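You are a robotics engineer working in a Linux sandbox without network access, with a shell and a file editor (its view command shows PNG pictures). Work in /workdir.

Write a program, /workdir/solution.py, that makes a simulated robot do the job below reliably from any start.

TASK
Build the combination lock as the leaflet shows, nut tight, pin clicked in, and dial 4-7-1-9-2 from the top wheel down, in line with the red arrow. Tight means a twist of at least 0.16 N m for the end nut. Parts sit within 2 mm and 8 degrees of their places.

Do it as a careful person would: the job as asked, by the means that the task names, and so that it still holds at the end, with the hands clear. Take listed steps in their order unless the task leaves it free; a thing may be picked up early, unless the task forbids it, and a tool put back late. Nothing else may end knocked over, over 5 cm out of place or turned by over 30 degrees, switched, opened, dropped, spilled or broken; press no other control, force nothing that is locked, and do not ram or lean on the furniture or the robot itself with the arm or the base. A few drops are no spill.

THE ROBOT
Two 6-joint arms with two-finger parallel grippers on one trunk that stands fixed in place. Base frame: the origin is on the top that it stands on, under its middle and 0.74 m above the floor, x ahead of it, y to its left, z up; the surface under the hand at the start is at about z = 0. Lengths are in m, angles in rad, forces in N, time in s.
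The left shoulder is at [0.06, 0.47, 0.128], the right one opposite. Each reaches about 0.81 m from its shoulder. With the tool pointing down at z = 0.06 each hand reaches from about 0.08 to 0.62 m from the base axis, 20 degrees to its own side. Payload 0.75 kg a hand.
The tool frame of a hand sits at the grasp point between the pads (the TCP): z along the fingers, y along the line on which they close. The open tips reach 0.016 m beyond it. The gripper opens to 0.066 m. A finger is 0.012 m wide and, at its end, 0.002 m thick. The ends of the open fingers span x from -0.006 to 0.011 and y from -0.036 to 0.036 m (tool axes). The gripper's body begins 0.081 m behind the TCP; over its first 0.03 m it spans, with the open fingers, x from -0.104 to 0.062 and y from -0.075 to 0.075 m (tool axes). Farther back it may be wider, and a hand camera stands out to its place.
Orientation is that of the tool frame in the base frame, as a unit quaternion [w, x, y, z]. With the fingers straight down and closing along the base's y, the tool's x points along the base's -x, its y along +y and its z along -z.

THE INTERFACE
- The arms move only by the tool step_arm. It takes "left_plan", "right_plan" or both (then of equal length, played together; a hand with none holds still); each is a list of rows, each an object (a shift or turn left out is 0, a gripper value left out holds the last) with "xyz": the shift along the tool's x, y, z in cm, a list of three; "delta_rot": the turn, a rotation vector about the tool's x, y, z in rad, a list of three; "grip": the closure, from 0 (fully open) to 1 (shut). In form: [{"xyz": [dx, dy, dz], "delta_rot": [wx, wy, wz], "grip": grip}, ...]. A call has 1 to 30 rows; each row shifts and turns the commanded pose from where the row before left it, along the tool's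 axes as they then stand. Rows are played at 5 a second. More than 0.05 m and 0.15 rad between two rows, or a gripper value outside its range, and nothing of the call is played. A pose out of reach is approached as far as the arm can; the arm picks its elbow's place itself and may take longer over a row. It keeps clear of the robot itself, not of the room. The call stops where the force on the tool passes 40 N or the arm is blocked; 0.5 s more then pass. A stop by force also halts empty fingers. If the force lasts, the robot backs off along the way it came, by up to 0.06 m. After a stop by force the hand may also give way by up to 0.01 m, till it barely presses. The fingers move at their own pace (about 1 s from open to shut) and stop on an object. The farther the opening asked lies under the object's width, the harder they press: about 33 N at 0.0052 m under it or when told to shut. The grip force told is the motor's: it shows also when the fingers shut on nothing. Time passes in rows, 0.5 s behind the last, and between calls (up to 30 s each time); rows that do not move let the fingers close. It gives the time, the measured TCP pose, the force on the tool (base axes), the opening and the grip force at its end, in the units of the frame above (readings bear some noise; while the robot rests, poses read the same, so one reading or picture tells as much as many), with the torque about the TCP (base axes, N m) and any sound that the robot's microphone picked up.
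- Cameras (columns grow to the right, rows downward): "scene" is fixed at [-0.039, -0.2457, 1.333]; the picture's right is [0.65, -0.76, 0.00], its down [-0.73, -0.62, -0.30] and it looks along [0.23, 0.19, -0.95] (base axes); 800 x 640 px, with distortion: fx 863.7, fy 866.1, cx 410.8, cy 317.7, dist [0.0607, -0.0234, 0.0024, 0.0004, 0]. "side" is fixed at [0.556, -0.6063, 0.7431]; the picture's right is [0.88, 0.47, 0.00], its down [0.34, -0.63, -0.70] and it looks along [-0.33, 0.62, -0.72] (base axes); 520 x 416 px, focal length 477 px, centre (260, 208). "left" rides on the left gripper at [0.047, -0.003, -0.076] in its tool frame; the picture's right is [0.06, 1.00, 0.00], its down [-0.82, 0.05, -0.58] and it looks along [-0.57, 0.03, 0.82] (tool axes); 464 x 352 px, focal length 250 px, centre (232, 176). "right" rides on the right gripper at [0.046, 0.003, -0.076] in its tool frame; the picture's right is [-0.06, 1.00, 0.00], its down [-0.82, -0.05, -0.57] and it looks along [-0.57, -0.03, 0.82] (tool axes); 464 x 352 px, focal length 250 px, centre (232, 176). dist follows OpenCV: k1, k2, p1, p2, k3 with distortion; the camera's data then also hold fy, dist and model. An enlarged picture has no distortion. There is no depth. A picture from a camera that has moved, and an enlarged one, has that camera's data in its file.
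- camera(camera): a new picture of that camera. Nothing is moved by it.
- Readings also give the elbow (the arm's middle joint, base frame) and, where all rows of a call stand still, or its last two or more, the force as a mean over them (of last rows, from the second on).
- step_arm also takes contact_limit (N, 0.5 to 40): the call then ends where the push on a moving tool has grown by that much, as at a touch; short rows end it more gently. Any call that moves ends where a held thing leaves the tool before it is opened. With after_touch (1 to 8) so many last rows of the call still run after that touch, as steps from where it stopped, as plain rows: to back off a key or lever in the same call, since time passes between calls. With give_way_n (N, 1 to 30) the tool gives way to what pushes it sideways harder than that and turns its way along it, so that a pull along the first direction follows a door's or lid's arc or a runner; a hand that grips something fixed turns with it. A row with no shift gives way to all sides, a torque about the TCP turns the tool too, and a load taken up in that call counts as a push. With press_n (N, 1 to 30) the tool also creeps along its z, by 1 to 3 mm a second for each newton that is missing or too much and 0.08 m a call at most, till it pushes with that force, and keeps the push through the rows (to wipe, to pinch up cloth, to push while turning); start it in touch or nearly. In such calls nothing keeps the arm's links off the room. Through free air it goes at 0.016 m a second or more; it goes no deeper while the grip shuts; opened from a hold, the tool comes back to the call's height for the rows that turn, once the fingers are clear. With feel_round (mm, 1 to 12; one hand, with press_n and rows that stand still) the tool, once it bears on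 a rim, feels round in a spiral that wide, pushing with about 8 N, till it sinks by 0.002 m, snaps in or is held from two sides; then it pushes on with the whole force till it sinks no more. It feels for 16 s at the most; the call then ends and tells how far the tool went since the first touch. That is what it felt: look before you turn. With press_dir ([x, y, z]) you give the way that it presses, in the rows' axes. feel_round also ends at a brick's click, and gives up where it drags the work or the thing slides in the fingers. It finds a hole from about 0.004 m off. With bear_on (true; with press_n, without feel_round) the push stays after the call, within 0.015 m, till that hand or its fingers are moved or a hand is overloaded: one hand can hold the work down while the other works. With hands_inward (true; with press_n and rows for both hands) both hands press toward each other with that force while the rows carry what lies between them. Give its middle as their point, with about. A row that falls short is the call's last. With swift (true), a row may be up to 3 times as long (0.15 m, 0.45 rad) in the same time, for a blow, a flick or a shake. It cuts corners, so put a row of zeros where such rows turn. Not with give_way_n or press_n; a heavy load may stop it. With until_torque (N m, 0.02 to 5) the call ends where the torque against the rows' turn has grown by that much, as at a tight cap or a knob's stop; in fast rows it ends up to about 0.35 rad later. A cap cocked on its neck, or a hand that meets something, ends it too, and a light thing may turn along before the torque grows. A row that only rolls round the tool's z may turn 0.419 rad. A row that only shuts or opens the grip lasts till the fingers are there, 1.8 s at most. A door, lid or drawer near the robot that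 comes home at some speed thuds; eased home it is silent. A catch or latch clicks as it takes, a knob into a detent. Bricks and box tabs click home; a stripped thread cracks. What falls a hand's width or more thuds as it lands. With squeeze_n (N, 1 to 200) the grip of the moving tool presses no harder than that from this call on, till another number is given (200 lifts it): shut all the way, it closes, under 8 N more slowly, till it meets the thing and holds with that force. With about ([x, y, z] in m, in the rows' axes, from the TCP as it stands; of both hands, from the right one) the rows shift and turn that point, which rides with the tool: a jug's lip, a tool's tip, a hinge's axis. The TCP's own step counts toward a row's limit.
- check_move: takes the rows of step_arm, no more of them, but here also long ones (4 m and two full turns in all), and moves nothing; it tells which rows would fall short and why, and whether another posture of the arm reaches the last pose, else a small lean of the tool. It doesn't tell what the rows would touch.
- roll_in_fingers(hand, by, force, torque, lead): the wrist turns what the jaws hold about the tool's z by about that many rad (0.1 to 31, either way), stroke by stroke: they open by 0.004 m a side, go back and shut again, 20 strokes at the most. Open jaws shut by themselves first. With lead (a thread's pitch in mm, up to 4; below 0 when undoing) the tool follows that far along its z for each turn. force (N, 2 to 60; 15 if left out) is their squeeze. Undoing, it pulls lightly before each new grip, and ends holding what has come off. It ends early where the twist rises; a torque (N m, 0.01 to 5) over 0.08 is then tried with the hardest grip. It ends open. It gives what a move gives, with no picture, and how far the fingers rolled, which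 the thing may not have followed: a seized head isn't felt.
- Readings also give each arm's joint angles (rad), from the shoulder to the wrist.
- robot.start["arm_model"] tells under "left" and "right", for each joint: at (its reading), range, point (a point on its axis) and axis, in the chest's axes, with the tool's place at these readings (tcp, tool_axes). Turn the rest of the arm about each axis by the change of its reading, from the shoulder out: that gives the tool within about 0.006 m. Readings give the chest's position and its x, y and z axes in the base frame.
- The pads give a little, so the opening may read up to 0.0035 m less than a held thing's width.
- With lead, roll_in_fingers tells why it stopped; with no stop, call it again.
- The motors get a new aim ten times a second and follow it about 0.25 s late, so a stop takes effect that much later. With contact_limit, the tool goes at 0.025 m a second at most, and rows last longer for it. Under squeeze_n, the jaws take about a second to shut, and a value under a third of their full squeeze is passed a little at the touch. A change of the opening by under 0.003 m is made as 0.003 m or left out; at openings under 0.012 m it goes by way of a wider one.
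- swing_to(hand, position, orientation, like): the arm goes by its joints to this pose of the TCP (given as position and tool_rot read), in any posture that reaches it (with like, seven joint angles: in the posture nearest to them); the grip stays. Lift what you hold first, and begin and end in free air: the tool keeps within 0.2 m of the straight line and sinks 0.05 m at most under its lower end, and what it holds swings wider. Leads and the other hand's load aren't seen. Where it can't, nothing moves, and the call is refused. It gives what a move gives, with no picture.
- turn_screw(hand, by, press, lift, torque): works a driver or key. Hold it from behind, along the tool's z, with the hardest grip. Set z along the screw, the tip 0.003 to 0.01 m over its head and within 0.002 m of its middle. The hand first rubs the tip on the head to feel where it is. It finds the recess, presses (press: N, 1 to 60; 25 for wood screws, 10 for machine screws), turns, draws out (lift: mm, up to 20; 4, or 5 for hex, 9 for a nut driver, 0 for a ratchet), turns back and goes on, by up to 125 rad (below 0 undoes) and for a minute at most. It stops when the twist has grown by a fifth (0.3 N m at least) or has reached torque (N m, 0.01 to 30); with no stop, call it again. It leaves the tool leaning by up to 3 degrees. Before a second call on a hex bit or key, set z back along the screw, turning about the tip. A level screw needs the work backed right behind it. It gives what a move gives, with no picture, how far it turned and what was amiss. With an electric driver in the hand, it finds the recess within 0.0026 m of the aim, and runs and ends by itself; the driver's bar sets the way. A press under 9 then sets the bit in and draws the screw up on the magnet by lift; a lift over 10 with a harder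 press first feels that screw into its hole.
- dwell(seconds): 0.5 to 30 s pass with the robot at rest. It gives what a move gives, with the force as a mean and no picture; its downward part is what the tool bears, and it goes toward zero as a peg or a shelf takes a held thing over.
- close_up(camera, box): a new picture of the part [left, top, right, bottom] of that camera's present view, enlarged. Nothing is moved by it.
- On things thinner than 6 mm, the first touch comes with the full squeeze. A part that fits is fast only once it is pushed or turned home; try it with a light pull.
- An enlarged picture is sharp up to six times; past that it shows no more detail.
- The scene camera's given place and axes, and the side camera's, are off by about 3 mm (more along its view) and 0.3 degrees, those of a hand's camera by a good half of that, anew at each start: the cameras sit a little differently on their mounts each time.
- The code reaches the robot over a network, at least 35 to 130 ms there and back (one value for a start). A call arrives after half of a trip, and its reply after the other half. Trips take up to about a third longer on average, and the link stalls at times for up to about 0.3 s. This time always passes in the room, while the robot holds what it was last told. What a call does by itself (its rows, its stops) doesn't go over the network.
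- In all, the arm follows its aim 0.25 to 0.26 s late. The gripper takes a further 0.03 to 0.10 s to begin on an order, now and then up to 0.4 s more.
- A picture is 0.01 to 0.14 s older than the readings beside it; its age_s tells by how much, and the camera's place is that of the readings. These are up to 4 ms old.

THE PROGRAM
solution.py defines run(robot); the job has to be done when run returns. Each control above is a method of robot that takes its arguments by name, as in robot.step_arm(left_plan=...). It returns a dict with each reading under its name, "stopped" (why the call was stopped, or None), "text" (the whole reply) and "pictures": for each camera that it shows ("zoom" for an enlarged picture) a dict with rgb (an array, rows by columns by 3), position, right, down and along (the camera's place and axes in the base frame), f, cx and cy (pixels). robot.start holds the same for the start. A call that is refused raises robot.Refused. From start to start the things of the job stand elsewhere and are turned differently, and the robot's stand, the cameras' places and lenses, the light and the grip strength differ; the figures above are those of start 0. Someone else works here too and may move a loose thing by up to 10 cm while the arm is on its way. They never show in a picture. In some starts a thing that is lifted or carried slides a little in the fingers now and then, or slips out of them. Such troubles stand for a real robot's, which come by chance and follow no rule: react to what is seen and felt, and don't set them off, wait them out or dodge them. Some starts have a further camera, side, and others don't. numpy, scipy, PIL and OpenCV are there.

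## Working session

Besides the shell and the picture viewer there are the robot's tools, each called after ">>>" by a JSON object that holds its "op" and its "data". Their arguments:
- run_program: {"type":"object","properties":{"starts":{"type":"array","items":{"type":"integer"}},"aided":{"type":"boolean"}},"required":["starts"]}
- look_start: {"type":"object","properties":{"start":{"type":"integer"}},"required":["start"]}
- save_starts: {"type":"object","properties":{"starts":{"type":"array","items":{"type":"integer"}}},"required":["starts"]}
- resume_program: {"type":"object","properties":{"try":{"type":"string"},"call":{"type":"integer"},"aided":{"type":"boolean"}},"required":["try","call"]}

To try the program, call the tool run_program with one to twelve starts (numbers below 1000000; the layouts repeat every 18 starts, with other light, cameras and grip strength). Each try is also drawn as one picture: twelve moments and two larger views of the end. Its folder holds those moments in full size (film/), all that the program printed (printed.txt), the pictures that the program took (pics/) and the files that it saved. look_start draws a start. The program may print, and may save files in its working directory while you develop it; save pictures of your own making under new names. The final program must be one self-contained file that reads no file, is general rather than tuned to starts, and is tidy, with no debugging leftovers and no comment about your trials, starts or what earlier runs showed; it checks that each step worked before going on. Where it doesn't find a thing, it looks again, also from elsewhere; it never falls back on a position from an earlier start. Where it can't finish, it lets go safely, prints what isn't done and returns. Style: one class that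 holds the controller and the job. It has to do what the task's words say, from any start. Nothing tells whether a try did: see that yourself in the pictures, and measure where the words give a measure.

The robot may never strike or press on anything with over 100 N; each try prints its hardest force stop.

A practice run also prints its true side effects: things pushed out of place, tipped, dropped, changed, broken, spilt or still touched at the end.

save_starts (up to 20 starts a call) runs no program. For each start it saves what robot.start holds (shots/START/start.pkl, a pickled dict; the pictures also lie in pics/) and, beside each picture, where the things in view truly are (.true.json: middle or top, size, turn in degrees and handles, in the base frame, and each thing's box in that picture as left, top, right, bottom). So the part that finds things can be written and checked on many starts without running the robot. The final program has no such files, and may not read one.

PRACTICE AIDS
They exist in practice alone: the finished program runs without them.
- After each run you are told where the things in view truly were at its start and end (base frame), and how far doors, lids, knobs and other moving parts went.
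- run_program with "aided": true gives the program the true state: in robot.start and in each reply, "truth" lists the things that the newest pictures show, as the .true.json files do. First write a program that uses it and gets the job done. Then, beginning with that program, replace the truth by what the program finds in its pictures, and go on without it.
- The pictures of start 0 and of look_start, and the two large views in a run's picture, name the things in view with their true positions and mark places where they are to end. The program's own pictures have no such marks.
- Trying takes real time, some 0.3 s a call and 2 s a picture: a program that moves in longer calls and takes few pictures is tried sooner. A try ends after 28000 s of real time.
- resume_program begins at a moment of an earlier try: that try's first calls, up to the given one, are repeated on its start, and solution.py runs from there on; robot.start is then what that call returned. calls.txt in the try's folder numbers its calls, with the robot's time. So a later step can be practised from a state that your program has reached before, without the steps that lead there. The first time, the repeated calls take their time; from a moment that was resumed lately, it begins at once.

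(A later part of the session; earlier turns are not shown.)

View /workdir/runs/002_start0/pics/001_zoom.png

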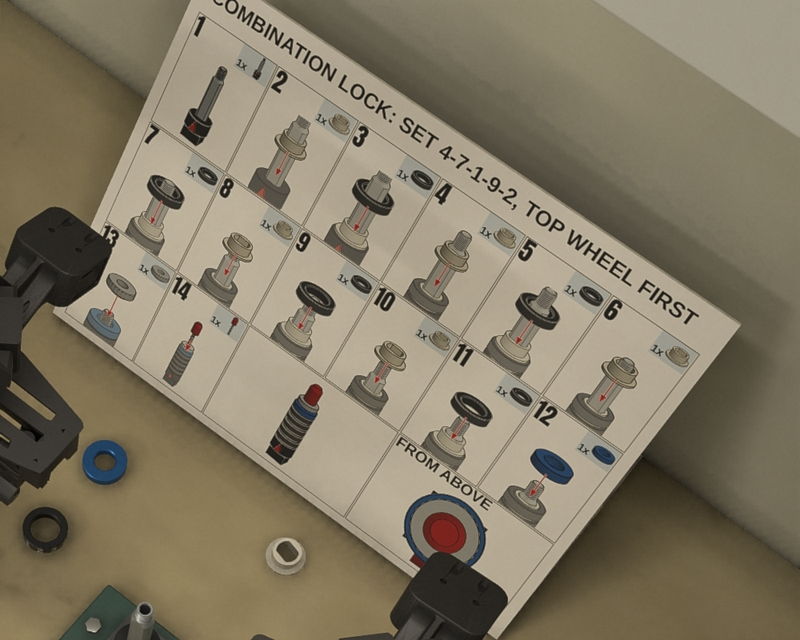

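View /workdir/runs/002_start0/pics/002_zoom.png

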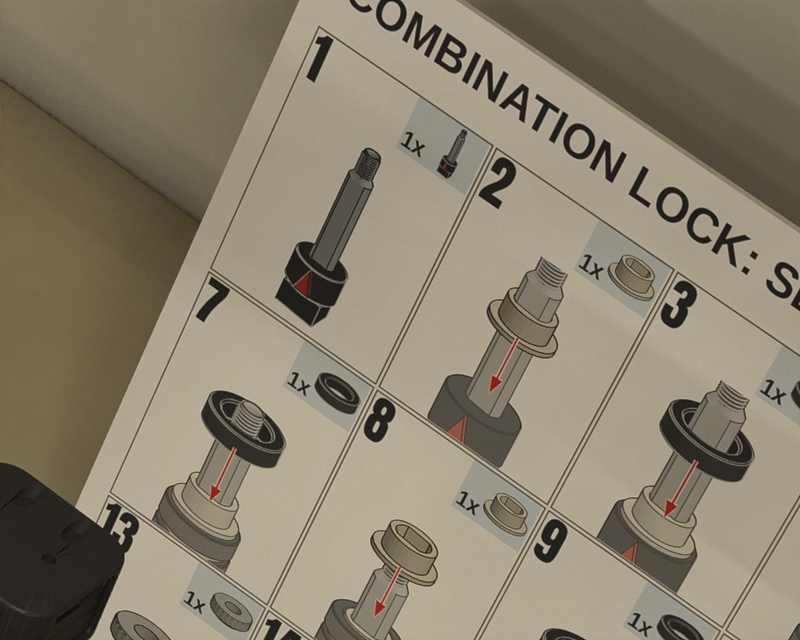

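View /workdir/runs/002_start0/pics/006_zoom.png

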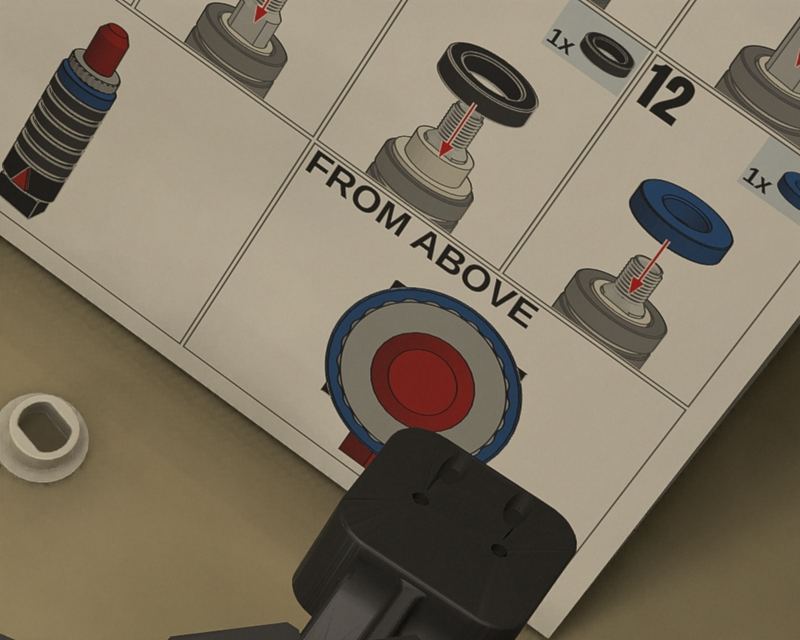

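View /workdir/runs/002_start0/pics/009_zoom.png

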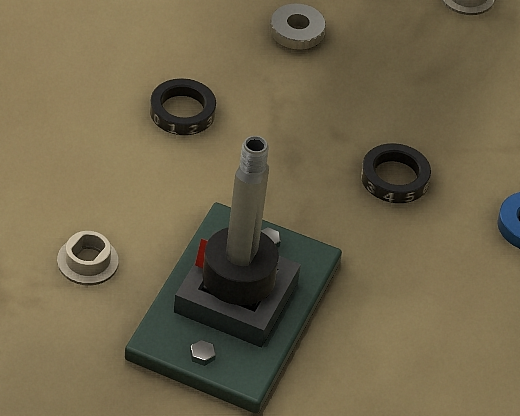

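View /workdir/runs/002_start0/pics/007_zoom.png

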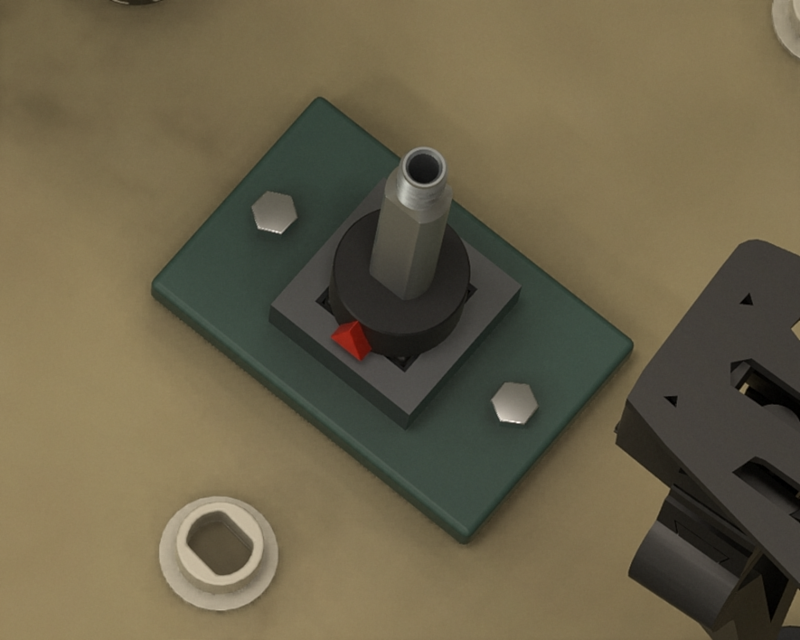

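View /workdir/runs/002_start0/pics/008_zoom.png

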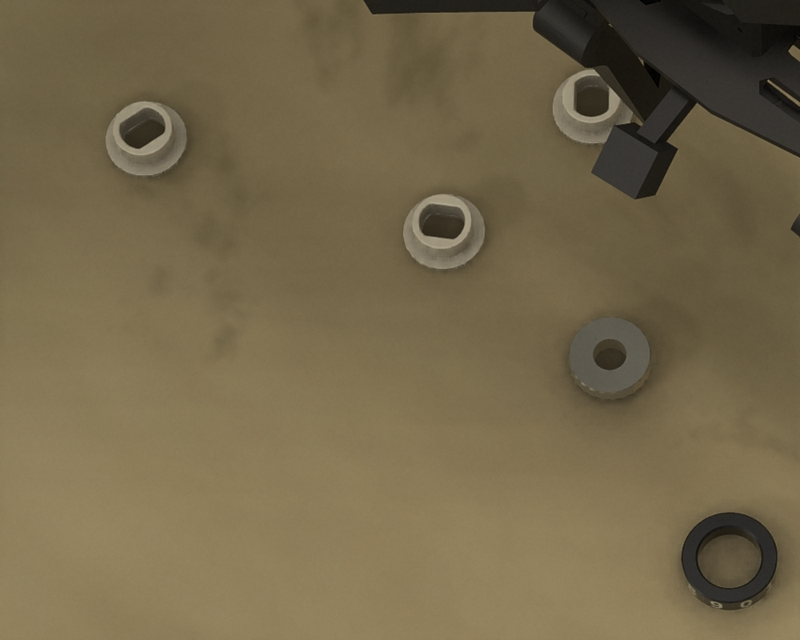

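View /workdir/runs/002_start0/pics/010_zoom.png

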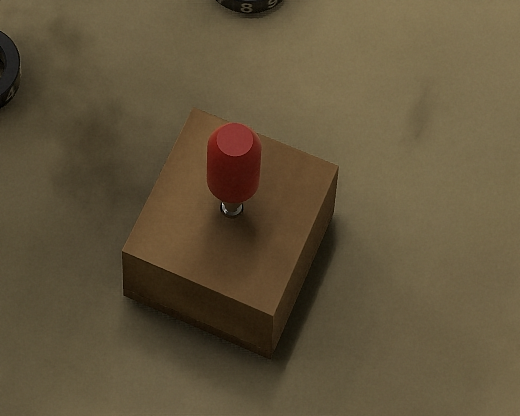

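View /workdir/runs/002_start0/pics/005_zoom.png

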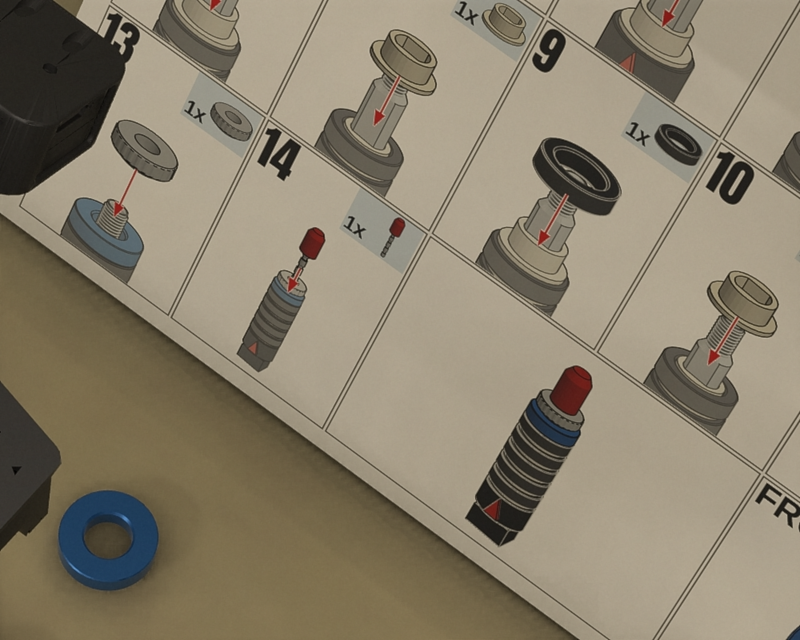

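View /workdir/runs/002_start0/pics/011_zoom.png

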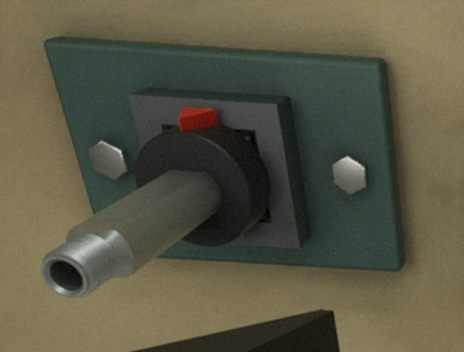

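```bash
cd /workdir; cat > mont.py <<'EOF'
import sys,cv2,numpy as np
def mont(files,out,cols,scale=1.0,labels=None):
    ims=[cv2.imread(f) if isinstance(f,str) else f for f in files]
    ims=[cv2.resize(i,None,fx=scale,fy=scale,interpolation=cv2.INTER_AREA if scale<1 else cv2.INTER_CUBIC) for i in ims]
    h=max(i.shape[0] for i in ims);w=max(i.shape[1] for i in ims)
    rows=(len(ims)+cols-1)//cols
    M=np.zeros((rows*h,cols*w,3),np.uint8)
    for k,i in enumerate(ims):
        i=i.copy()
        if i.ndim==2: i=cv2.cvtColor(i,cv2.COLOR_GRAY2BGR)
        lab=labels[k] if labels else (files[k].split('/')[-1][:-4] if isinstance(files[k],str) else str(k))
        cv2.putText(i,lab,(3,14),0,0.45,(0,255,255),1)
        M[k//cols*h:k//cols*h+i.shape[0],k%cols*w:k%cols*w+i.shape[1]]=i
    cv2.imwrite(out,M)
if __name__=='__main__':
    mont(sys.argv[4:],sys.argv[1],int(sys.argv[2]),float(sys.argv[3]))
EOF
mkdir -p v; python3 - <<'EOF'
from mont import mont
mont([f'shots/{i}/pics/000_scene.png' for i in range(9)],'v/a.png',3,0.65,[str(i) for i in range(9)])
mont([f'shots/{i}/pics/000_scene.png' for i in range(9,18)],'v/b.png',3,0.65,[str(i) for i in range(9,18)])
import pickle,json,numpy as np
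for i in range(18):
    s=pickle.load(open(f'shots/{i}/start.pkl','rb'))
    T={}
    import glob
    for f in glob.glob(f'shots/{i}/pics/*.true.json'):
        for t in json.load(open(f))['things']: T[(t['name'],tuple(t['centre']))]=t
    print(i,list(s['pictures']),s['pictures']['scene']['position'],s['pictures']['scene']['along'],s['pictures']['scene']['f'],s['left_position'],s['right_position'],s['arm_model']['left']['point'][1],s['chest position'])
    print('   ','; '.join(f"{t['name'].split()[-1]} {t['centre'][0]:.2f},{t['centre'][1]:.2f}"+(f" z{t['centre'][2]} y{t['yaw']}" if t['name'].split()[-1] in('body','leaflet','stand') else '')+(f" TILT{t['tilt']}" if t['tilt'] else '') for k,t in sorted(T.items())))
EOF
```

```text
0 ['scene', 'right', 'left', 'side'] [-0.039  -0.2457  1.333 ] [ 0.2271  0.1936 -0.9544] 863.7 [0.3374, 0.1048, 0.2395] [0.2897, -0.2028, 0.2759] [0.06, 0.47, 0.0] [0.0002, -0.0, 0.128]
    body 0.37,-0.03 z0.063 y-90.0; leaflet 0.65,-0.01 z0.133 y-89.0; nut 0.32,0.16; pin 0.40,-0.27; wheel 0.26,-0.34; wheel 0.29,-0.26; wheel 0.29,0.08; wheel 0.36,-0.17; wheel 0.41,0.09; stand 0.40,-0.27 z0.017 y-86.0; collar 0.48,0.09; hub 0.28,0.35; hub 0.29,-0.04; hub 0.32,0.24; hub 0.40,0.23; hub 0.51,-0.06
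1 ['scene', 'right', 'left', 'side'] [-0.0759 -0.0451  1.337 ] [ 0.2575  0.1101 -0.96  ] 863.7 [0.3041, 0.1804, 0.2401] [0.3278, -0.1283, 0.24] [0.06, 0.47, 0.0] [0.0001, -0.0002, 0.128]
    body 0.32,0.12 z0.063 y-90.0; leaflet 0.59,0.07 z0.133 y-93.0; nut 0.24,0.37; pin 0.36,-0.09; wheel 0.15,0.10; wheel 0.24,0.12; wheel 0.25,-0.16; wheel 0.26,-0.04; wheel 0.44,0.03; stand 0.36,-0.09 z0.017 y-79.0; collar 0.23,0.18; hub 0.19,0.03; hub 0.28,0.51; hub 0.36,0.02; hub 0.44,0.12; hub 0.50,0.39
2 ['scene', 'right', 'left', 'side'] [-0.0385  0.0096  1.0367] [ 0.2231 -0.0018 -0.9748] 863.7 [0.3147, 0.1619, 0.2403] [0.338, -0.0956, 0.239] [0.06, 0.47, 0.0] [0.0, -0.0002, 0.128]
    body 0.22,0.02 z0.063 y-90.0; leaflet 0.49,0.04 z0.133 y-89.0; nut 0.02,0.14; pin 0.23,-0.23; wheel 0.08,-0.02; wheel 0.15,-0.25; wheel 0.23,-0.13; wheel 0.29,-0.31; wheel 0.33,0.01; stand 0.23,-0.23 z0.017 y-96.0; collar -0.02,0.28; hub 0.11,0.06; hub 0.22,0.32; hub 0.25,0.16; hub 0.34,0.17; hub 0.34,0.26
3 ['scene', 'right', 'left', 'side'] [ 0.5026 -0.4501  1.0141] [-0.236   0.2917 -0.9269] 662.4 [0.2869, 0.0242, 0.2387] [0.2777, -0.3135, 0.3254] [0.06, 0.47, 0.0] [-0.0001, -0.0001, 0.1279]
    body 0.32,-0.13 z0.063 y-90.0; leaflet 0.57,-0.14 z0.133 y-88.0; nut 0.34,0.09; pin 0.38,-0.35; wheel 0.27,-0.54; wheel 0.33,-0.47; wheel 0.40,-0.46; wheel 0.41,-0.22; wheel 0.42,-0.04; stand 0.38,-0.35 z0.017 y-77.0; collar 0.25,-0.14; hub 0.25,-0.01; hub 0.38,0.02; hub 0.40,0.17; hub 0.41,0.07; hub 0.52,0.13
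4 ['scene', 'right', 'left', 'side'] [ 0.0443 -0.1567  1.0291] [ 0.1493 -0.0175 -0.9886] 719.7 [0.287, 0.0158, 0.2387] [0.353, -0.3785, 0.3055] [0.06, 0.47, 0.0] [-0.0002, 0.0001, 0.1279]
    body 0.27,-0.08 z0.063 y-90.0; leaflet 0.55,-0.10 z0.133 y-90.0; nut 0.20,0.10; pin 0.24,-0.18; wheel 0.15,-0.31; wheel 0.16,-0.08; wheel 0.27,-0.45; wheel 0.31,-0.31; wheel 0.34,-0.13; stand 0.24,-0.18 z0.017 y-95.0; collar 0.33,0.02; hub 0.16,-0.01; hub 0.17,0.17; hub 0.23,0.01; hub 0.38,-0.03; hub 0.40,0.11
5 ['scene', 'right', 'left', 'side'] [-0.1452  0.2604  0.9971] [ 0.2335 -0.1999 -0.9516] 705.2 [0.3545, 0.222, 0.2409] [0.3457, -0.063, 0.2388] [0.06, 0.47, 0.0] [0.0, -0.0, 0.1281]
    body 0.12,0.02 z0.063 y-90.0; leaflet 0.39,0.05 z0.133 y-89.0; nut -0.09,0.07; pin 0.13,-0.24; wheel -0.07,-0.29; wheel 0.10,-0.14; wheel 0.18,-0.10; wheel 0.21,0.05; wheel 0.26,-0.25; stand 0.13,-0.24 z0.017 y-123.0; collar 0.20,0.12; hub -0.03,0.32; hub 0.07,0.26; hub 0.08,0.14; hub 0.23,0.35; hub 0.28,0.34
6 ['scene', 'right', 'left', 'side'] [ 0.3482 -0.      1.4352] [ 0.0023  0.0025 -1.    ] 863.7 [0.3397, 0.0959, 0.2391] [0.3075, -0.1739, 0.2406] [0.06, 0.47, 0.0] [0.0001, -0.0, 0.1279]
    body 0.37,-0.03 z0.063 y-90.0; leaflet 0.65,-0.05 z0.133 y-90.0; nut 0.24,0.11; pin 0.49,-0.26; wheel 0.17,-0.27; wheel 0.22,-0.40; wheel 0.26,-0.10; wheel 0.44,-0.12; wheel 0.50,-0.16; stand 0.49,-0.26 z0.017 y-62.0; collar 0.47,-0.03; hub 0.29,0.22; hub 0.34,0.34; hub 0.38,0.07; hub 0.45,0.14; hub 0.52,0.24
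7 ['scene', 'right', 'left', 'side'] [-0.0547 -0.1224  1.0261] [ 0.1943  0.1319 -0.972 ] 780.8 [0.3238, 0.141, 0.2401] [0.3005, -0.1861, 0.2632] [0.06, 0.47, 0.0] [-0.0001, -0.0, 0.128]
    body 0.27,0.07 z0.063 y-90.0; leaflet 0.53,0.09 z0.133 y-92.0; nut 0.31,0.41; pin 0.37,-0.05; wheel 0.16,-0.19; wheel 0.17,-0.26; wheel 0.26,-0.04; wheel 0.28,-0.12; wheel 0.43,-0.20; stand 0.37,-0.05 z0.017 y-99.0; collar 0.34,0.17; hub 0.16,0.35; hub 0.17,0.14; hub 0.17,0.26; hub 0.19,-0.00; hub 0.37,0.03
8 ['scene', 'right', 'left', 'side'] [-0.132   0.3261  1.1191] [ 0.3052 -0.2643 -0.9149] 620.9 [0.3957, 0.4705, 0.2627] [0.3162, -0.3331, 0.2695] [0.06, 0.47, 0.0] [-0.0001, 0.0002, 0.1278]
    body 0.27,-0.13 z0.063 y-90.0; leaflet 0.55,-0.13 z0.133 y-90.0; nut 0.29,0.19; pin 0.31,-0.30; wheel 0.16,-0.09; wheel 0.18,-0.18; wheel 0.23,-0.45; wheel 0.23,-0.24; wheel 0.35,-0.15; stand 0.31,-0.30 z0.017 y-58.0; collar 0.41,-0.17; hub 0.01,0.13; hub 0.10,0.11; hub 0.17,-0.03; hub 0.32,-0.02; hub 0.34,0.07
9 ['scene', 'right', 'left', 'side'] [0.0078 0.0674 1.042 ] [ 0.1344 -0.0205 -0.9907] 694.5 [0.2807, 0.0667, 0.276] [0.3136, -0.1631, 0.2801] [0.06, 0.47, 0.0] [0.0, -0.0001, 0.128]
    body 0.22,0.02 z0.063 y-90.0; leaflet 0.49,0.04 z0.133 y-94.0; nut 0.10,0.07; pin 0.28,-0.24; wheel -0.01,-0.15; wheel 0.07,-0.08; wheel 0.18,-0.24; wheel 0.28,0.15; wheel 0.30,0.05; stand 0.28,-0.24 z0.017 y-125.0; collar 0.23,-0.12; hub 0.04,0.20; hub 0.17,0.30; hub 0.29,0.22; hub 0.32,-0.09; hub 0.35,0.29
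10 ['scene', 'right', 'left', 'side'] [ 0.4969 -0.2151  1.0638] [-0.2042  0.1119 -0.9725] 674.4 [0.2652, 0.1161, 0.2923] [0.3198, -0.1482, 0.2625] [0.06, 0.47, 0.0] [-0.0001, 0.0001, 0.1281]
    body 0.32,0.02 z0.063 y-90.0; leaflet 0.59,0.04 z0.133 y-88.0; nut 0.28,-0.08; pin 0.37,-0.22; wheel 0.09,-0.31; wheel 0.23,-0.25; wheel 0.41,-0.31; wheel 0.41,0.01; wheel 0.54,-0.29; stand 0.37,-0.22 z0.017 y-78.0; collar 0.32,0.25; hub 0.17,-0.03; hub 0.28,0.35; hub 0.38,0.15; hub 0.40,0.26; hub 0.45,0.35
11 ['scene', 'right', 'left', 'side'] [0.0129 0.1847 1.041 ] [ 0.2553 -0.1358 -0.9573] 765.4 [0.3332, 0.1156, 0.2395] [0.3184, -0.1506, 0.2399] [0.06, 0.47, 0.0] [0.0001, -0.0001, 0.1279]
    body 0.32,0.02 z0.063 y-90.0; leaflet 0.59,0.02 z0.133 y-90.0; nut 0.31,0.21; pin 0.32,-0.14; wheel 0.15,-0.04; wheel 0.21,-0.11; wheel 0.26,-0.33; wheel 0.30,-0.07; wheel 0.43,-0.04; stand 0.32,-0.14 z0.017 y-60.0; collar 0.38,0.35; hub 0.17,0.04; hub 0.23,0.14; hub 0.29,0.14; hub 0.35,0.13; hub 0.42,0.12
12 ['scene', 'right', 'left', 'side'] [-0.2731 -0.0676  1.4777] [ 0.2992  0.0345 -0.9536] 863.7 [0.3937, 0.4716, 0.201] [0.2579, -0.3301, 0.355] [0.06, 0.47, 0.0] [0.0001, -0.0001, 0.1279]
    body 0.22,-0.13 z0.063 y-90.0; leaflet 0.49,-0.13 z0.133 y-91.0; nut 0.15,0.13; pin 0.31,-0.38; wheel 0.10,-0.17; wheel 0.13,-0.25; wheel 0.13,0.03; wheel 0.29,-0.27; wheel 0.31,-0.47; stand 0.31,-0.38 z0.017 y-88.0; collar 0.17,-0.04; hub 0.09,-0.08; hub 0.24,0.00; hub 0.30,0.01; hub 0.35,0.07; hub 0.43,0.14
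13 ['scene', 'right', 'left', 'side'] [0.0157 0.2302 1.0271] [ 0.1997 -0.1765 -0.9638] 577.6 [0.3477, 0.0598, 0.2386] [0.3131, -0.1616, 0.2402] [0.06, 0.47, 0.0] [-0.0001, 0.0, 0.128]
    body 0.32,-0.08 z0.063 y-90.0; leaflet 0.59,-0.00 z0.133 y-90.0; nut 0.33,0.03; pin 0.43,-0.15; wheel 0.20,-0.08; wheel 0.21,-0.22; wheel 0.26,0.01; wheel 0.31,-0.18; wheel 0.37,-0.35; stand 0.43,-0.15 z0.017 y-65.0; collar 0.44,-0.04; hub 0.10,0.20; hub 0.12,0.01; hub 0.17,0.06; hub 0.26,-0.06; hub 0.35,0.27
14 ['scene', 'right', 'left', 'side'] [-0.1942 -0.0957  1.3716] [ 0.3312  0.0478 -0.9423] 863.7 [0.2875, 0.0157, 0.239] [0.3282, -0.3202, 0.2883] [0.06, 0.47, 0.0] [-0.0001, 0.0001, 0.1279]
    body 0.32,-0.03 z0.063 y-90.0; leaflet 0.59,-0.05 z0.133 y-91.0; nut 0.28,0.11; pin 0.42,-0.25; wheel 0.12,-0.02; wheel 0.20,-0.10; wheel 0.26,-0.27; wheel 0.37,0.08; wheel 0.43,-0.33; stand 0.42,-0.25 z0.017 y-99.0; collar 0.17,0.04; hub 0.22,0.30; hub 0.30,0.23; hub 0.36,-0.14; hub 0.42,-0.09; hub 0.47,0.21
15 ['scene', 'right', 'left', 'side'] [-0.1396  0.019   1.0499] [ 0.1936  0.0443 -0.9801] 617.8 [0.2759, 0.2228, 0.3096] [0.3439, -0.0698, 0.2388] [0.06, 0.47, 0.0] [-0.0001, -0.0, 0.1281]
    body 0.22,0.02 z0.063 y-90.0; leaflet 0.48,-0.06 z0.133 y-90.0; nut 0.17,0.30; pin 0.33,-0.10; wheel 0.02,-0.23; wheel 0.16,-0.11; wheel 0.22,-0.33; wheel 0.28,-0.19; wheel 0.33,-0.01; stand 0.33,-0.10 z0.017 y-93.0; collar 0.32,0.10; hub 0.13,0.22; hub 0.18,0.38; hub 0.26,0.18; hub 0.31,0.37; hub 0.46,0.20
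16 ['scene', 'right', 'left', 'side'] [-0.0296 -0.094   1.0363] [ 0.2258  0.1123 -0.9677] 758.9 [0.3068, 0.1763, 0.2407] [0.3163, -0.1539, 0.2403] [0.06, 0.47, 0.0] [0.0002, 0.0001, 0.1279]
    body 0.32,-0.08 z0.063 y-90.0; leaflet 0.57,-0.08 z0.133 y-90.0; nut 0.33,0.18; pin 0.31,-0.31; wheel 0.17,-0.11; wheel 0.18,-0.37; wheel 0.18,-0.22; wheel 0.30,-0.20; wheel 0.32,0.03; stand 0.31,-0.31 z0.017 y-107.0; collar 0.21,-0.03; hub 0.14,-0.02; hub 0.26,0.23; hub 0.34,0.31; hub 0.37,-0.17; hub 0.40,0.08
17 ['scene', 'right', 'left', 'side'] [0.0051 0.2173 1.0337] [ 0.1323 -0.1481 -0.9801] 535.8 [0.3227, 0.2675, 0.2938] [0.2851, -0.0254, 0.2388] [0.06, 0.47, 0.0] [0.0001, 0.0001, 0.128]
    body 0.32,0.12 z0.063 y-90.0; leaflet 0.57,0.05 z0.133 y-91.0; nut 0.42,0.20; pin 0.31,-0.08; wheel 0.14,0.01; wheel 0.24,0.09; wheel 0.28,-0.25; wheel 0.39,-0.09; wheel 0.41,-0.02; stand 0.31,-0.08 z0.017 y-114.0; collar 0.35,0.35; hub 0.15,0.35; hub 0.16,0.21; hub 0.21,0.34; hub 0.21,0.15; hub 0.33,0.22
```

View /workdir/v/a.png

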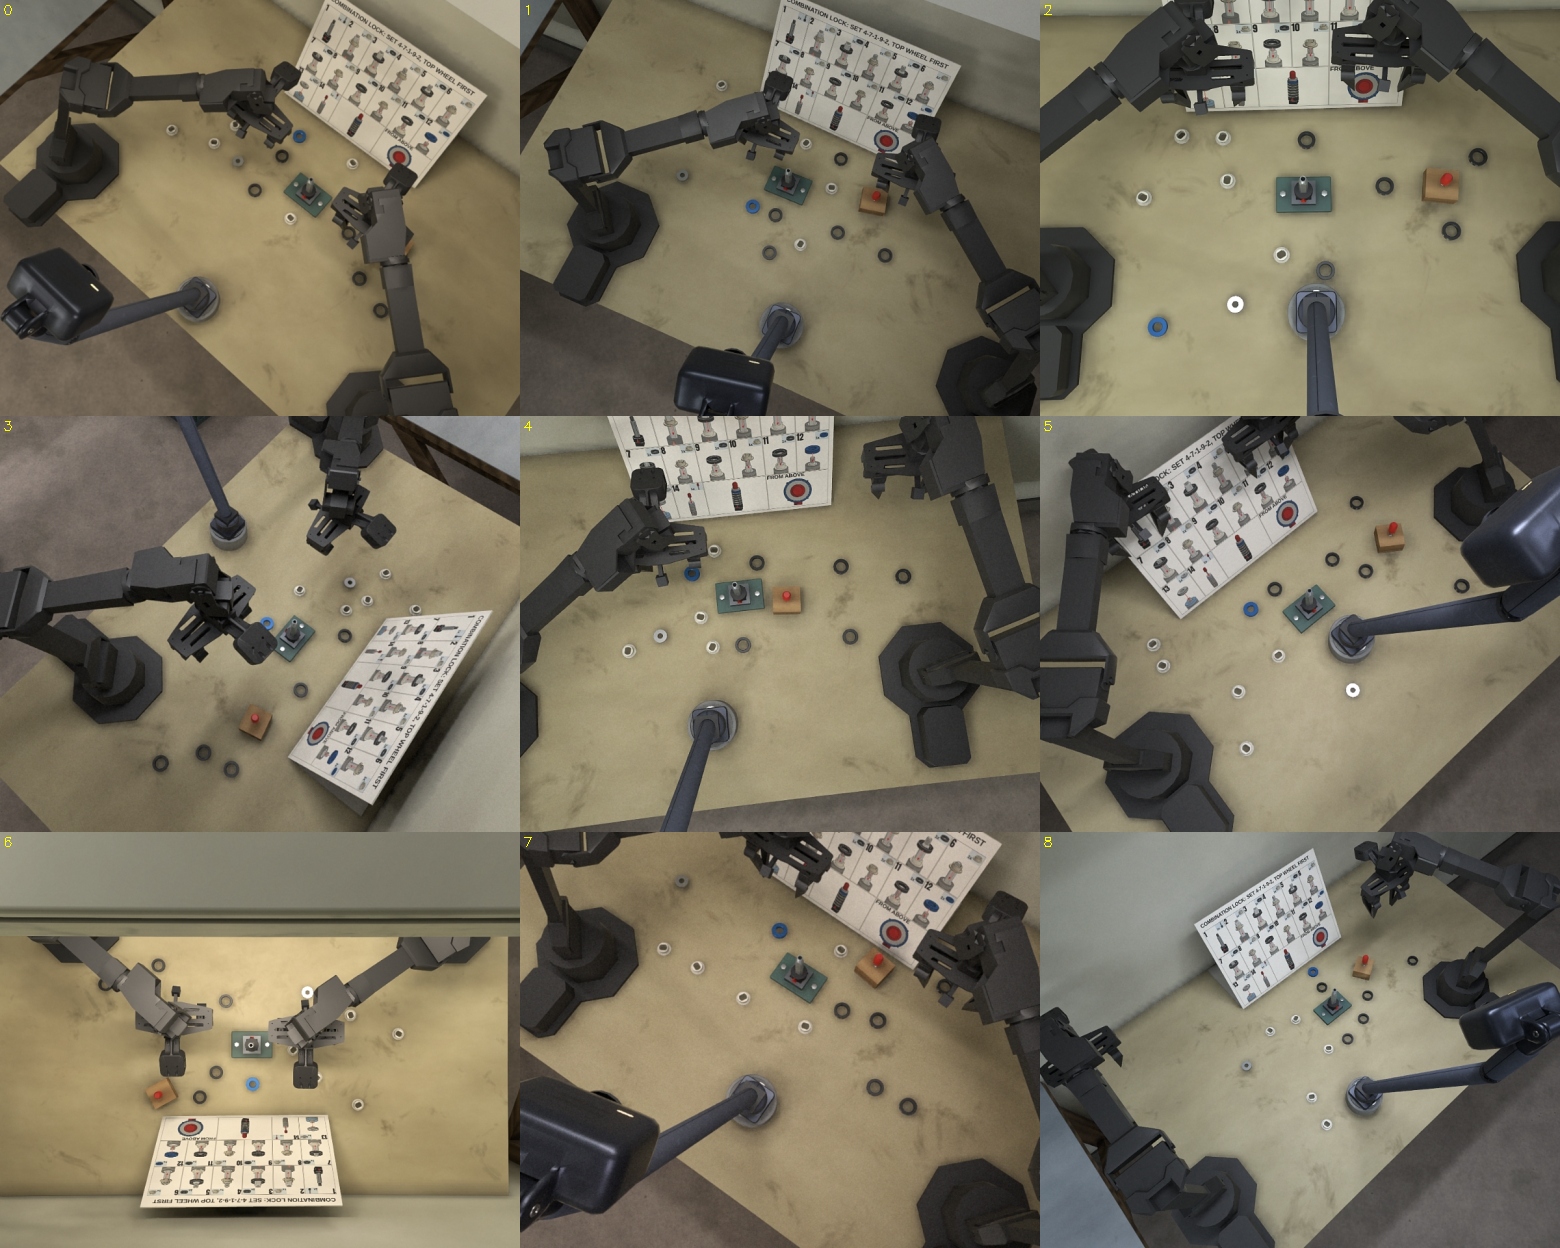

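View /workdir/v/b.png

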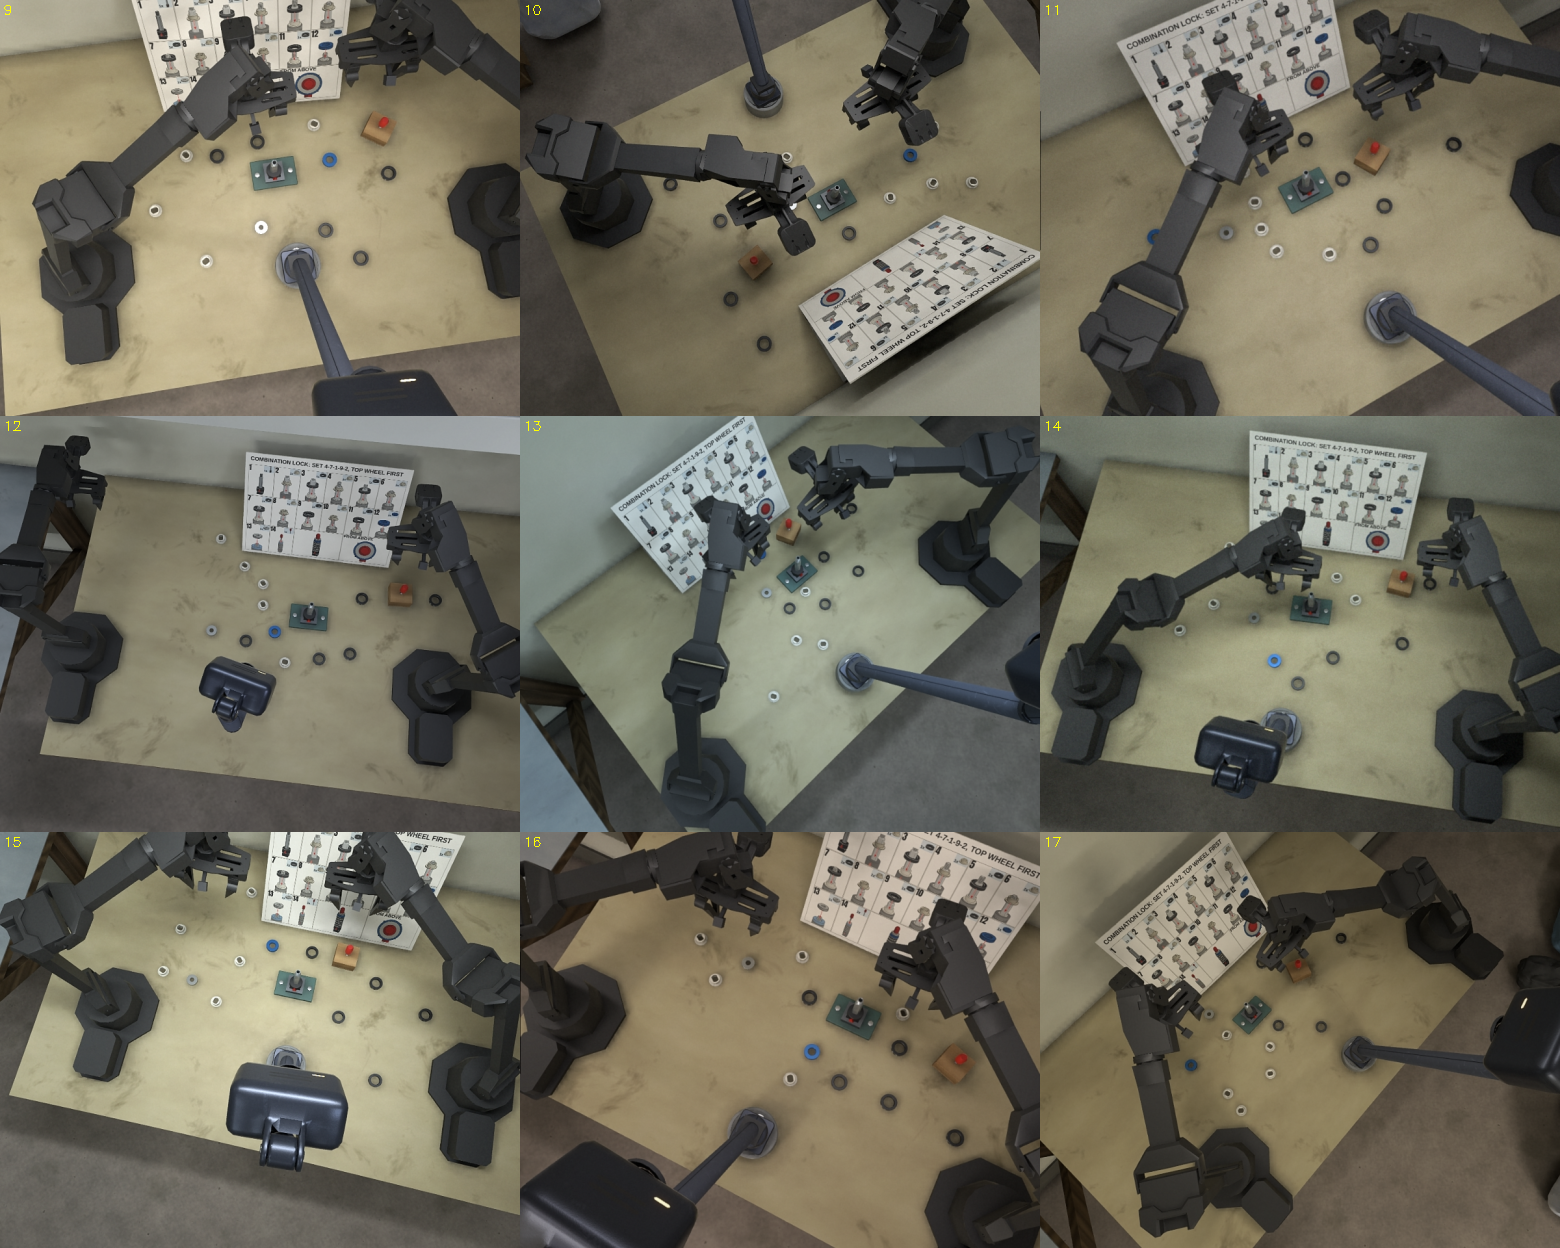

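```bash
cd /workdir; cat > pnp0.py <<'EOF'
import pickle,json,numpy as np,glob
from scipy.optimize import least_squares
from scipy.spatial.transform import Rotation as Rot
np.set_printoptions(precision=4,suppress=True,linewidth=200)
for i in range(18):
    s=pickle.load(open(f'shots/{i}/start.pkl','rb'))
    for h in('left','right'):
        p=s['pictures'][h];T=json.load(open(f'shots/{i}/pics/000_{h}.true.json'))['things']
        T=[t for t in T if t['name'] in('wheel hub','number wheel','thrust collar','end nut') and 'box' in t]
        if len(T)<4: continue
        R=np.array([p['right'],p['down'],p['along']]).T;c=np.array(p['position'])
        X=np.array([t['centre'] for t in T]);U=np.array([[(t['box'][0]+t['box'][2])/2,(t['box'][1]+t['box'][3])/2] for t in T])
        def res(v):
            R2=Rot.from_rotvec(v[:3]).as_matrix()@R;q=(X-c-v[3:])@R2
            return np.r_[(q[:,:2]/q[:,2:]*p['f']+[p['cx'],p['cy']]-U).ravel(),v[3:]*30]
        r=least_squares(res,np.zeros(6))
        tcp=np.array(s[h+'_position']);d=c+r.x[3:]+Rot.from_rotvec(r.x[:3]).apply(tcp-c)-tcp
        print(i,h,len(T),'rot',np.degrees(r.x[:3]).round(1),'dcam',(r.x[3:]*1e3).round(1),'dtcp',(d*1e3).round(1),'rms %.2f'%np.sqrt(np.mean(r.fun**2)),'r0 %.1f'%np.sqrt(np.mean(res(np.zeros(6))**2)),p['f'],p.get('dist'))
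EOF
python3 pnp0.py
cat > solution.py <<'EOF'
import numpy as np,time
from scipy.spatial.transform import Rotation as Rot
np.set_printoptions(precision=4,suppress=True,linewidth=200)
def run(robot):
    def show(tag,r):
        print(tag,r['time'],r['left_position'],r['left_tool_rot'],r['left_contact_force'],r['left_finger_gap'],r['stopped'],list(r['pictures']) if 'pictures' in r else None)
    t=time.time()
    r=robot.step_arm(left_plan=[{}]);print(r['text']);print([k for k in r]);show('0',r);print(type(r['pictures']),time.time()-t)
    for k in range(3): show('still',robot.step_arm(left_plan=[{}]))
    for k in range(8): show('x+1mm',robot.step_arm(left_plan=[{'xyz':[0.1,0,0]}]))
    for k in range(8): show('x-1mm',robot.step_arm(left_plan=[{'xyz':[-0.1,0,0]}]))
    for k in range(8): show('z+1mm',robot.step_arm(left_plan=[{'xyz':[0,0,0.1]}]))
    for k in range(8): show('z-1mm',robot.step_arm(left_plan=[{'xyz':[0,0,-0.1]}]))
    show('y+50',robot.step_arm(left_plan=[{'xyz':[0,1,0]}]*5))
    show('still',robot.step_arm(left_plan=[{}]))
    show('y-50',robot.step_arm(left_plan=[{'xyz':[0,-1,0]}]*5))
    show('still',robot.step_arm(left_plan=[{}]))
    print(time.time()-t)
    r=robot.check_move(left_plan=[{'xyz':[30,-10,10]}]);print(r)
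    r=robot.dwell(seconds=0.5);print(r)
    r=robot.camera(camera='left');print(r['text'],[k for k in r])
EOF
```

```text
0 left 9 rot [-0.7  0.9 -0. ] dcam [ 0.5 -0.9 13.5] dtcp [-0.7 -1.9 12.8] rms 2.23 r0 6.0 250.2 None
0 right 6 rot [1.3 2.  3.5] dcam [  4.5 -12.4   6.9] dtcp [ 1.9 -7.9  5.3] rms 0.32 r0 8.6 250.2 None
3 left 9 rot [ 3.9 -0.4 -0.3] dcam [ 2.9 -7.4  6.1] dtcp [ 3.5 -2.4  6.9] rms 3.14 r0 9.8 250.2 None
3 right 6 rot [ 0.5  1.1 -1.2] dcam [ 28.8 -17.6   5.5] dtcp [ 27.2 -18.    4.6] rms 1.72 r0 12.1 250.2 None
4 left 5 rot [ 8.5 22.   0.4] dcam [129.7 -46.8  28.2] dtcp [ 97.2 -34.1  18.4] rms 1.43 r0 4.2 250.2 None
6 left 6 rot [ 4.  -4.6 -0.2] dcam [-10.2 -12.   -6.2] dtcp [-4.1 -6.8 -1.9] rms 3.26 r0 11.5 250.2 None
6 right 6 rot [ 0.4  0.6 -2.1] dcam [-17.3   1.1   5.7] dtcp [-18.2  -0.    5.2] rms 1.72 r0 12.7 250.2 None
7 left 5 rot [-4.5 -4.7 -1.9] dcam [-45.3  37.1   7.5] dtcp [-39.   29.5  11.5] rms 2.58 r0 16.2 250.2 None
7 right 4 rot [0.2 1.8 2.4] dcam [15.4 -3.9 10.3] dtcp [13.1 -1.8  8.9] rms 2.28 r0 3.4 250.2 None
9 left 5 rot [-1.4 -3.3  1.6] dcam [-14.9 -10.3  -3.3] dtcp [-10.5 -10.8  -0.6] rms 0.36 r0 8.4 250.2 None
9 right 4 rot [ 0.1 24.9 -1.3] dcam [137.4  15.7  19.7] dtcp [101.   15.2   7.6] rms 1.80 r0 25.9 250.2 None
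10 left 6 rot [ 1.6 -3.   0.5] dcam [-15.5  -8.7  -5.8] dtcp [-11.6  -6.1  -3.2] rms 0.86 r0 2.9 250.2 None
10 right 4 rot [-0.7 -2.6  0.5] dcam [-11.2  -4.1   3.1] dtcp [-7.8 -4.7  5.3] rms 2.01 r0 5.5 250.2 None
11 left 7 rot [-0.4 -4.5 -0.5] dcam [-26.   11.6  -5.5] dtcp [-20.   10.6  -1.8] rms 1.88 r0 5.1 250.2 None
11 right 4 rot [-1.7 -2.7 -0.5] dcam [-15.1   8.    3.2] dtcp [-11.6   5.5   5.5] rms 3.68 r0 4.3 250.2 None
12 right 4 rot [ 0.7 11.7  2.3] dcam [ 90.8 -12.5   9.1] dtcp [ 74.5 -10.1   1.4] rms 1.01 r0 4.7 250.2 None
13 left 4 rot [-1.3  2.2 -0.2] dcam [-5.6  9.3  9.7] dtcp [-8.6  7.3  8. ] rms 1.44 r0 11.3 250.2 None
13 right 4 rot [-1.8 -5.5 -0.2] dcam [-16.8  15.6  -4.3] dtcp [-9.7 13.1  0.6] rms 2.57 r0 8.3 250.2 None
14 left 4 rot [-1.2  1.4 -2.8] dcam [-8.2  3.2  2.3] dtcp [-10.   -0.6   1.2] rms 0.33 r0 7.3 250.2 None
15 left 5 rot [ 6.  -1.5  0.8] dcam [ 3.5 -7.5 -3. ] dtcp [ 5.5  1.3 -0.8] rms 0.29 r0 19.0 250.2 None
16 left 5 rot [ 2.5 -3.1  2.2] dcam [-17.6 -10.5  -3.2] dtcp [-13.7  -5.4  -0.4] rms 0.86 r0 4.6 250.2 None
16 right 4 rot [-1.2 -2.6  2.9] dcam [-14.5  -6.   -3. ] dtcp [-11.   -5.2  -0.8] rms 0.17 r0 6.1 250.2 None
17 left 4 rot [-1.   2.   0.9] dcam [8.1 2.3 2. ] dtcp [5.2 1.6 0.4] rms 0.15 r0 2.5 250.2 None
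17 right 5 rot [-1.2 -2.3  4.7] dcam [-11.7 -13.7  -2.2] dtcp [ -8.5 -11.3  -0.3] rms 1.92 r0 10.2 250.2 None
```

>>> {"op": "run_program", "data": {"starts": [0]}}

```text
start 0: the program ran to its end; ended at 35 s after 43 calls; force stops 0; side effects: none; picture: runs/003_start0/film.png
truly, at the start (base frame, m): wheel hub middle [0.322, 0.243, 0.006], turned -57.0 degrees; number wheel middle [0.407, 0.086, 0.004], turned -135.0 degrees; wheel hub middle [0.395, 0.234, 0.006], turned 40.0 degrees; number wheel middle [0.293, 0.079, 0.004], turned -29.0 degrees; wheel hub middle [0.278, 0.351, 0.006], turned 167.0 degrees; number wheel middle [0.358, -0.168, 0.004], turned 96.0 degrees; wheel hub middle [0.509, -0.063, 0.006], turned 76.0 degrees; number wheel middle [0.259, -0.339, 0.004], turned -116.0 degrees; wheel hub middle [0.294, -0.036, 0.006], turned -96.0 degrees; number wheel middle [0.286, -0.255, 0.004], turned -62.0 degrees; thrust collar middle [0.479, 0.088, 0.004], turned 59.0 degrees; end nut middle [0.323, 0.162, 0.005], turned 141.0 degrees; locking pin middle [0.403, -0.274, 0.044], turned -86.0 degrees; combination lock body middle [0.368, -0.03, 0.063], turned -90.0 degrees; pin stand middle [0.403, -0.274, 0.017], turned -86.0 degrees; combination lock leaflet middle [0.649, -0.01, 0.133], turned -89.0 degrees
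truly, at the end (base frame, m): wheel hub middle [0.322, 0.243, 0.006], turned -57.0 degrees; number wheel middle [0.407, 0.086, 0.004], turned -135.0 degrees; wheel hub middle [0.395, 0.234, 0.006], turned 40.0 degrees; number wheel middle [0.293, 0.079, 0.004], turned -29.0 degrees; wheel hub middle [0.278, 0.351, 0.006], turned 167.0 degrees; number wheel middle [0.358, -0.168, 0.004], turned 96.0 degrees; wheel hub middle [0.509, -0.063, 0.006], turned 76.0 degrees; number wheel middle [0.259, -0.339, 0.004], turned -116.0 degrees; wheel hub middle [0.294, -0.036, 0.006], turned -96.0 degrees; number wheel middle [0.286, -0.255, 0.004], turned -62.0 degrees; thrust collar middle [0.479, 0.088, 0.004], turned 59.0 degrees; end nut middle [0.323, 0.162, 0.005], turned 141.0 degrees; locking pin middle [0.403, -0.274, 0.044], turned -86.0 degrees; combination lock body middle [0.368, -0.03, 0.063], turned -90.0 degrees; pin stand middle [0.403, -0.274, 0.017], turned -86.0 degrees; combination lock leaflet middle [0.649, -0.01, 0.133], turned -89.0 degrees
 28.2 [0.3343, 0.1049, 0.2379] [-0.007, 0.004, 1.0, 0.01] [-6.2, 7.1, -4.5] 0.0659 None []
z-1mm 28.9 [0.3344, 0.1042, 0.2402] [-0.006, 0.004, 1.0, 0.008] [-7.5, 8.6, -6.0] 0.0659 None []
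y+50 30.5 [0.3371, 0.1511, 0.2368] [-0.009, 0.003, 1.0, 0.011] [7.0, -8.8, 4.0] 0.0659 None []
still 31.3 [0.3369, 0.1513, 0.2365] [-0.009, 0.003, 1.0, 0.011] [6.3, -9.8, 4.2] 0.0659 None []
y-50 32.9 [0.3376, 0.108, 0.2407] [-0.005, 0.004, 1.0, 0.008] [-6.6, 9.8, -4.7] 0.0659 None []
still 33.7 [0.3379, 0.1077, 0.2412] [-0.005, 0.004, 1.0, 0.008] [-7.2, 10.3, -5.1] 0.0659 None []
30.337000370025635
{'stopped': None, 'text': 'every row is in reach', 'every row is in reach': '', 'pictures': {}}
{'stopped': None, 'text': 'time: 34.9\nleft_position: [0.3379, 0.1077, 0.2412]\nleft_tool_rot: [-0.005, 0.004, 1.0, 0.008]\nleft_contact_force: [-6.8, 10.1, -6.2]\nleft_mean force: [-6.66, 10.07, -5.62]\nleft_wrist_torque: [-0.14, -0.05, -0.13]\nleft_finger_gap: 0.0659\nleft_grasp_force: 0.2\nleft_joint angles: [0.916, 0.375, 0.0, 1.007, 0.0, 1.777, 0.909]\nleft_elbow: [0.1609, 0.3392, 0.3849]\nright_position: [0.2898, -0.2031, 0.2759]\nright_tool_rot: [-0.006, -0.003, 1.0, -0.007]\nright_contact_force: [-0.1, -2.7, -1.7]\nright_mean force: [-0.86, -1.3, -0.97]\nright_wrist_torque: [0.11, -0.03, 0.02]\nright_finger_gap: 0.0659\nright_grasp_force: 0.1\nright_joint angles: [0.86, 0.0, 0.0, 1.412, 0.0, 1.749, 0.853]\nright_elbow: [0.0991, -0.425, 0.4281]\nchest position: [0.0002, -0.0, 0.128]\nchest axes: [[1.0, 0.0, 0.0], [0.0, 1.0, 0.0], [0.0, 0.0, 1.0]]', 'time': 34.9, 'left_position': [0.3379, 0.1077, 0.2412], 'left_tool_rot': [-0.005, 0.004, 1.0, 0.008], 'left_contact_force': [-6.8, 10.1, -6.2], 'left_mean force': [-6.66, 10.07, -5.62], 'left_wrist_torque': [-0.14, -0.05, -0.13], 'left_finger_gap': 0.0659, 'left_grasp_force': 0.2, 'left_joint angles': [0.916, 0.375, 0.0, 1.007, 0.0, 1.777, 0.909], 'left_elbow': [0.1609, 0.3392, 0.3849], 'right_position': [0.2898, -0.2031, 0.2759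], 'right_tool_rot': [-0.006, -0.003, 1.0, -0.007], 'right_contact_force': [-0.1, -2.7, -1.7], 'right_mean force': [-0.86, -1.3, -0.97], 'right_wrist_torque': [0.11, -0.03, 0.02], 'right_finger_gap': 0.0659, 'right_grasp_force': 0.1, 'right_joint angles': [0.86, 0.0, 0.0, 1.412, 0.0, 1.749, 0.853], 'right_elbow': [0.0991, -0.425, 0.4281], 'chest position': [0.0002, -0.0, 0.128], 'chest axes': [[1.0, 0.0, 0.0], [0.0, 1.0, 0.0], [0.0, 0.0, 1.0]], 'pictures': {}}
taken ['stopped', 'text', 'taken', 'pictures']
```

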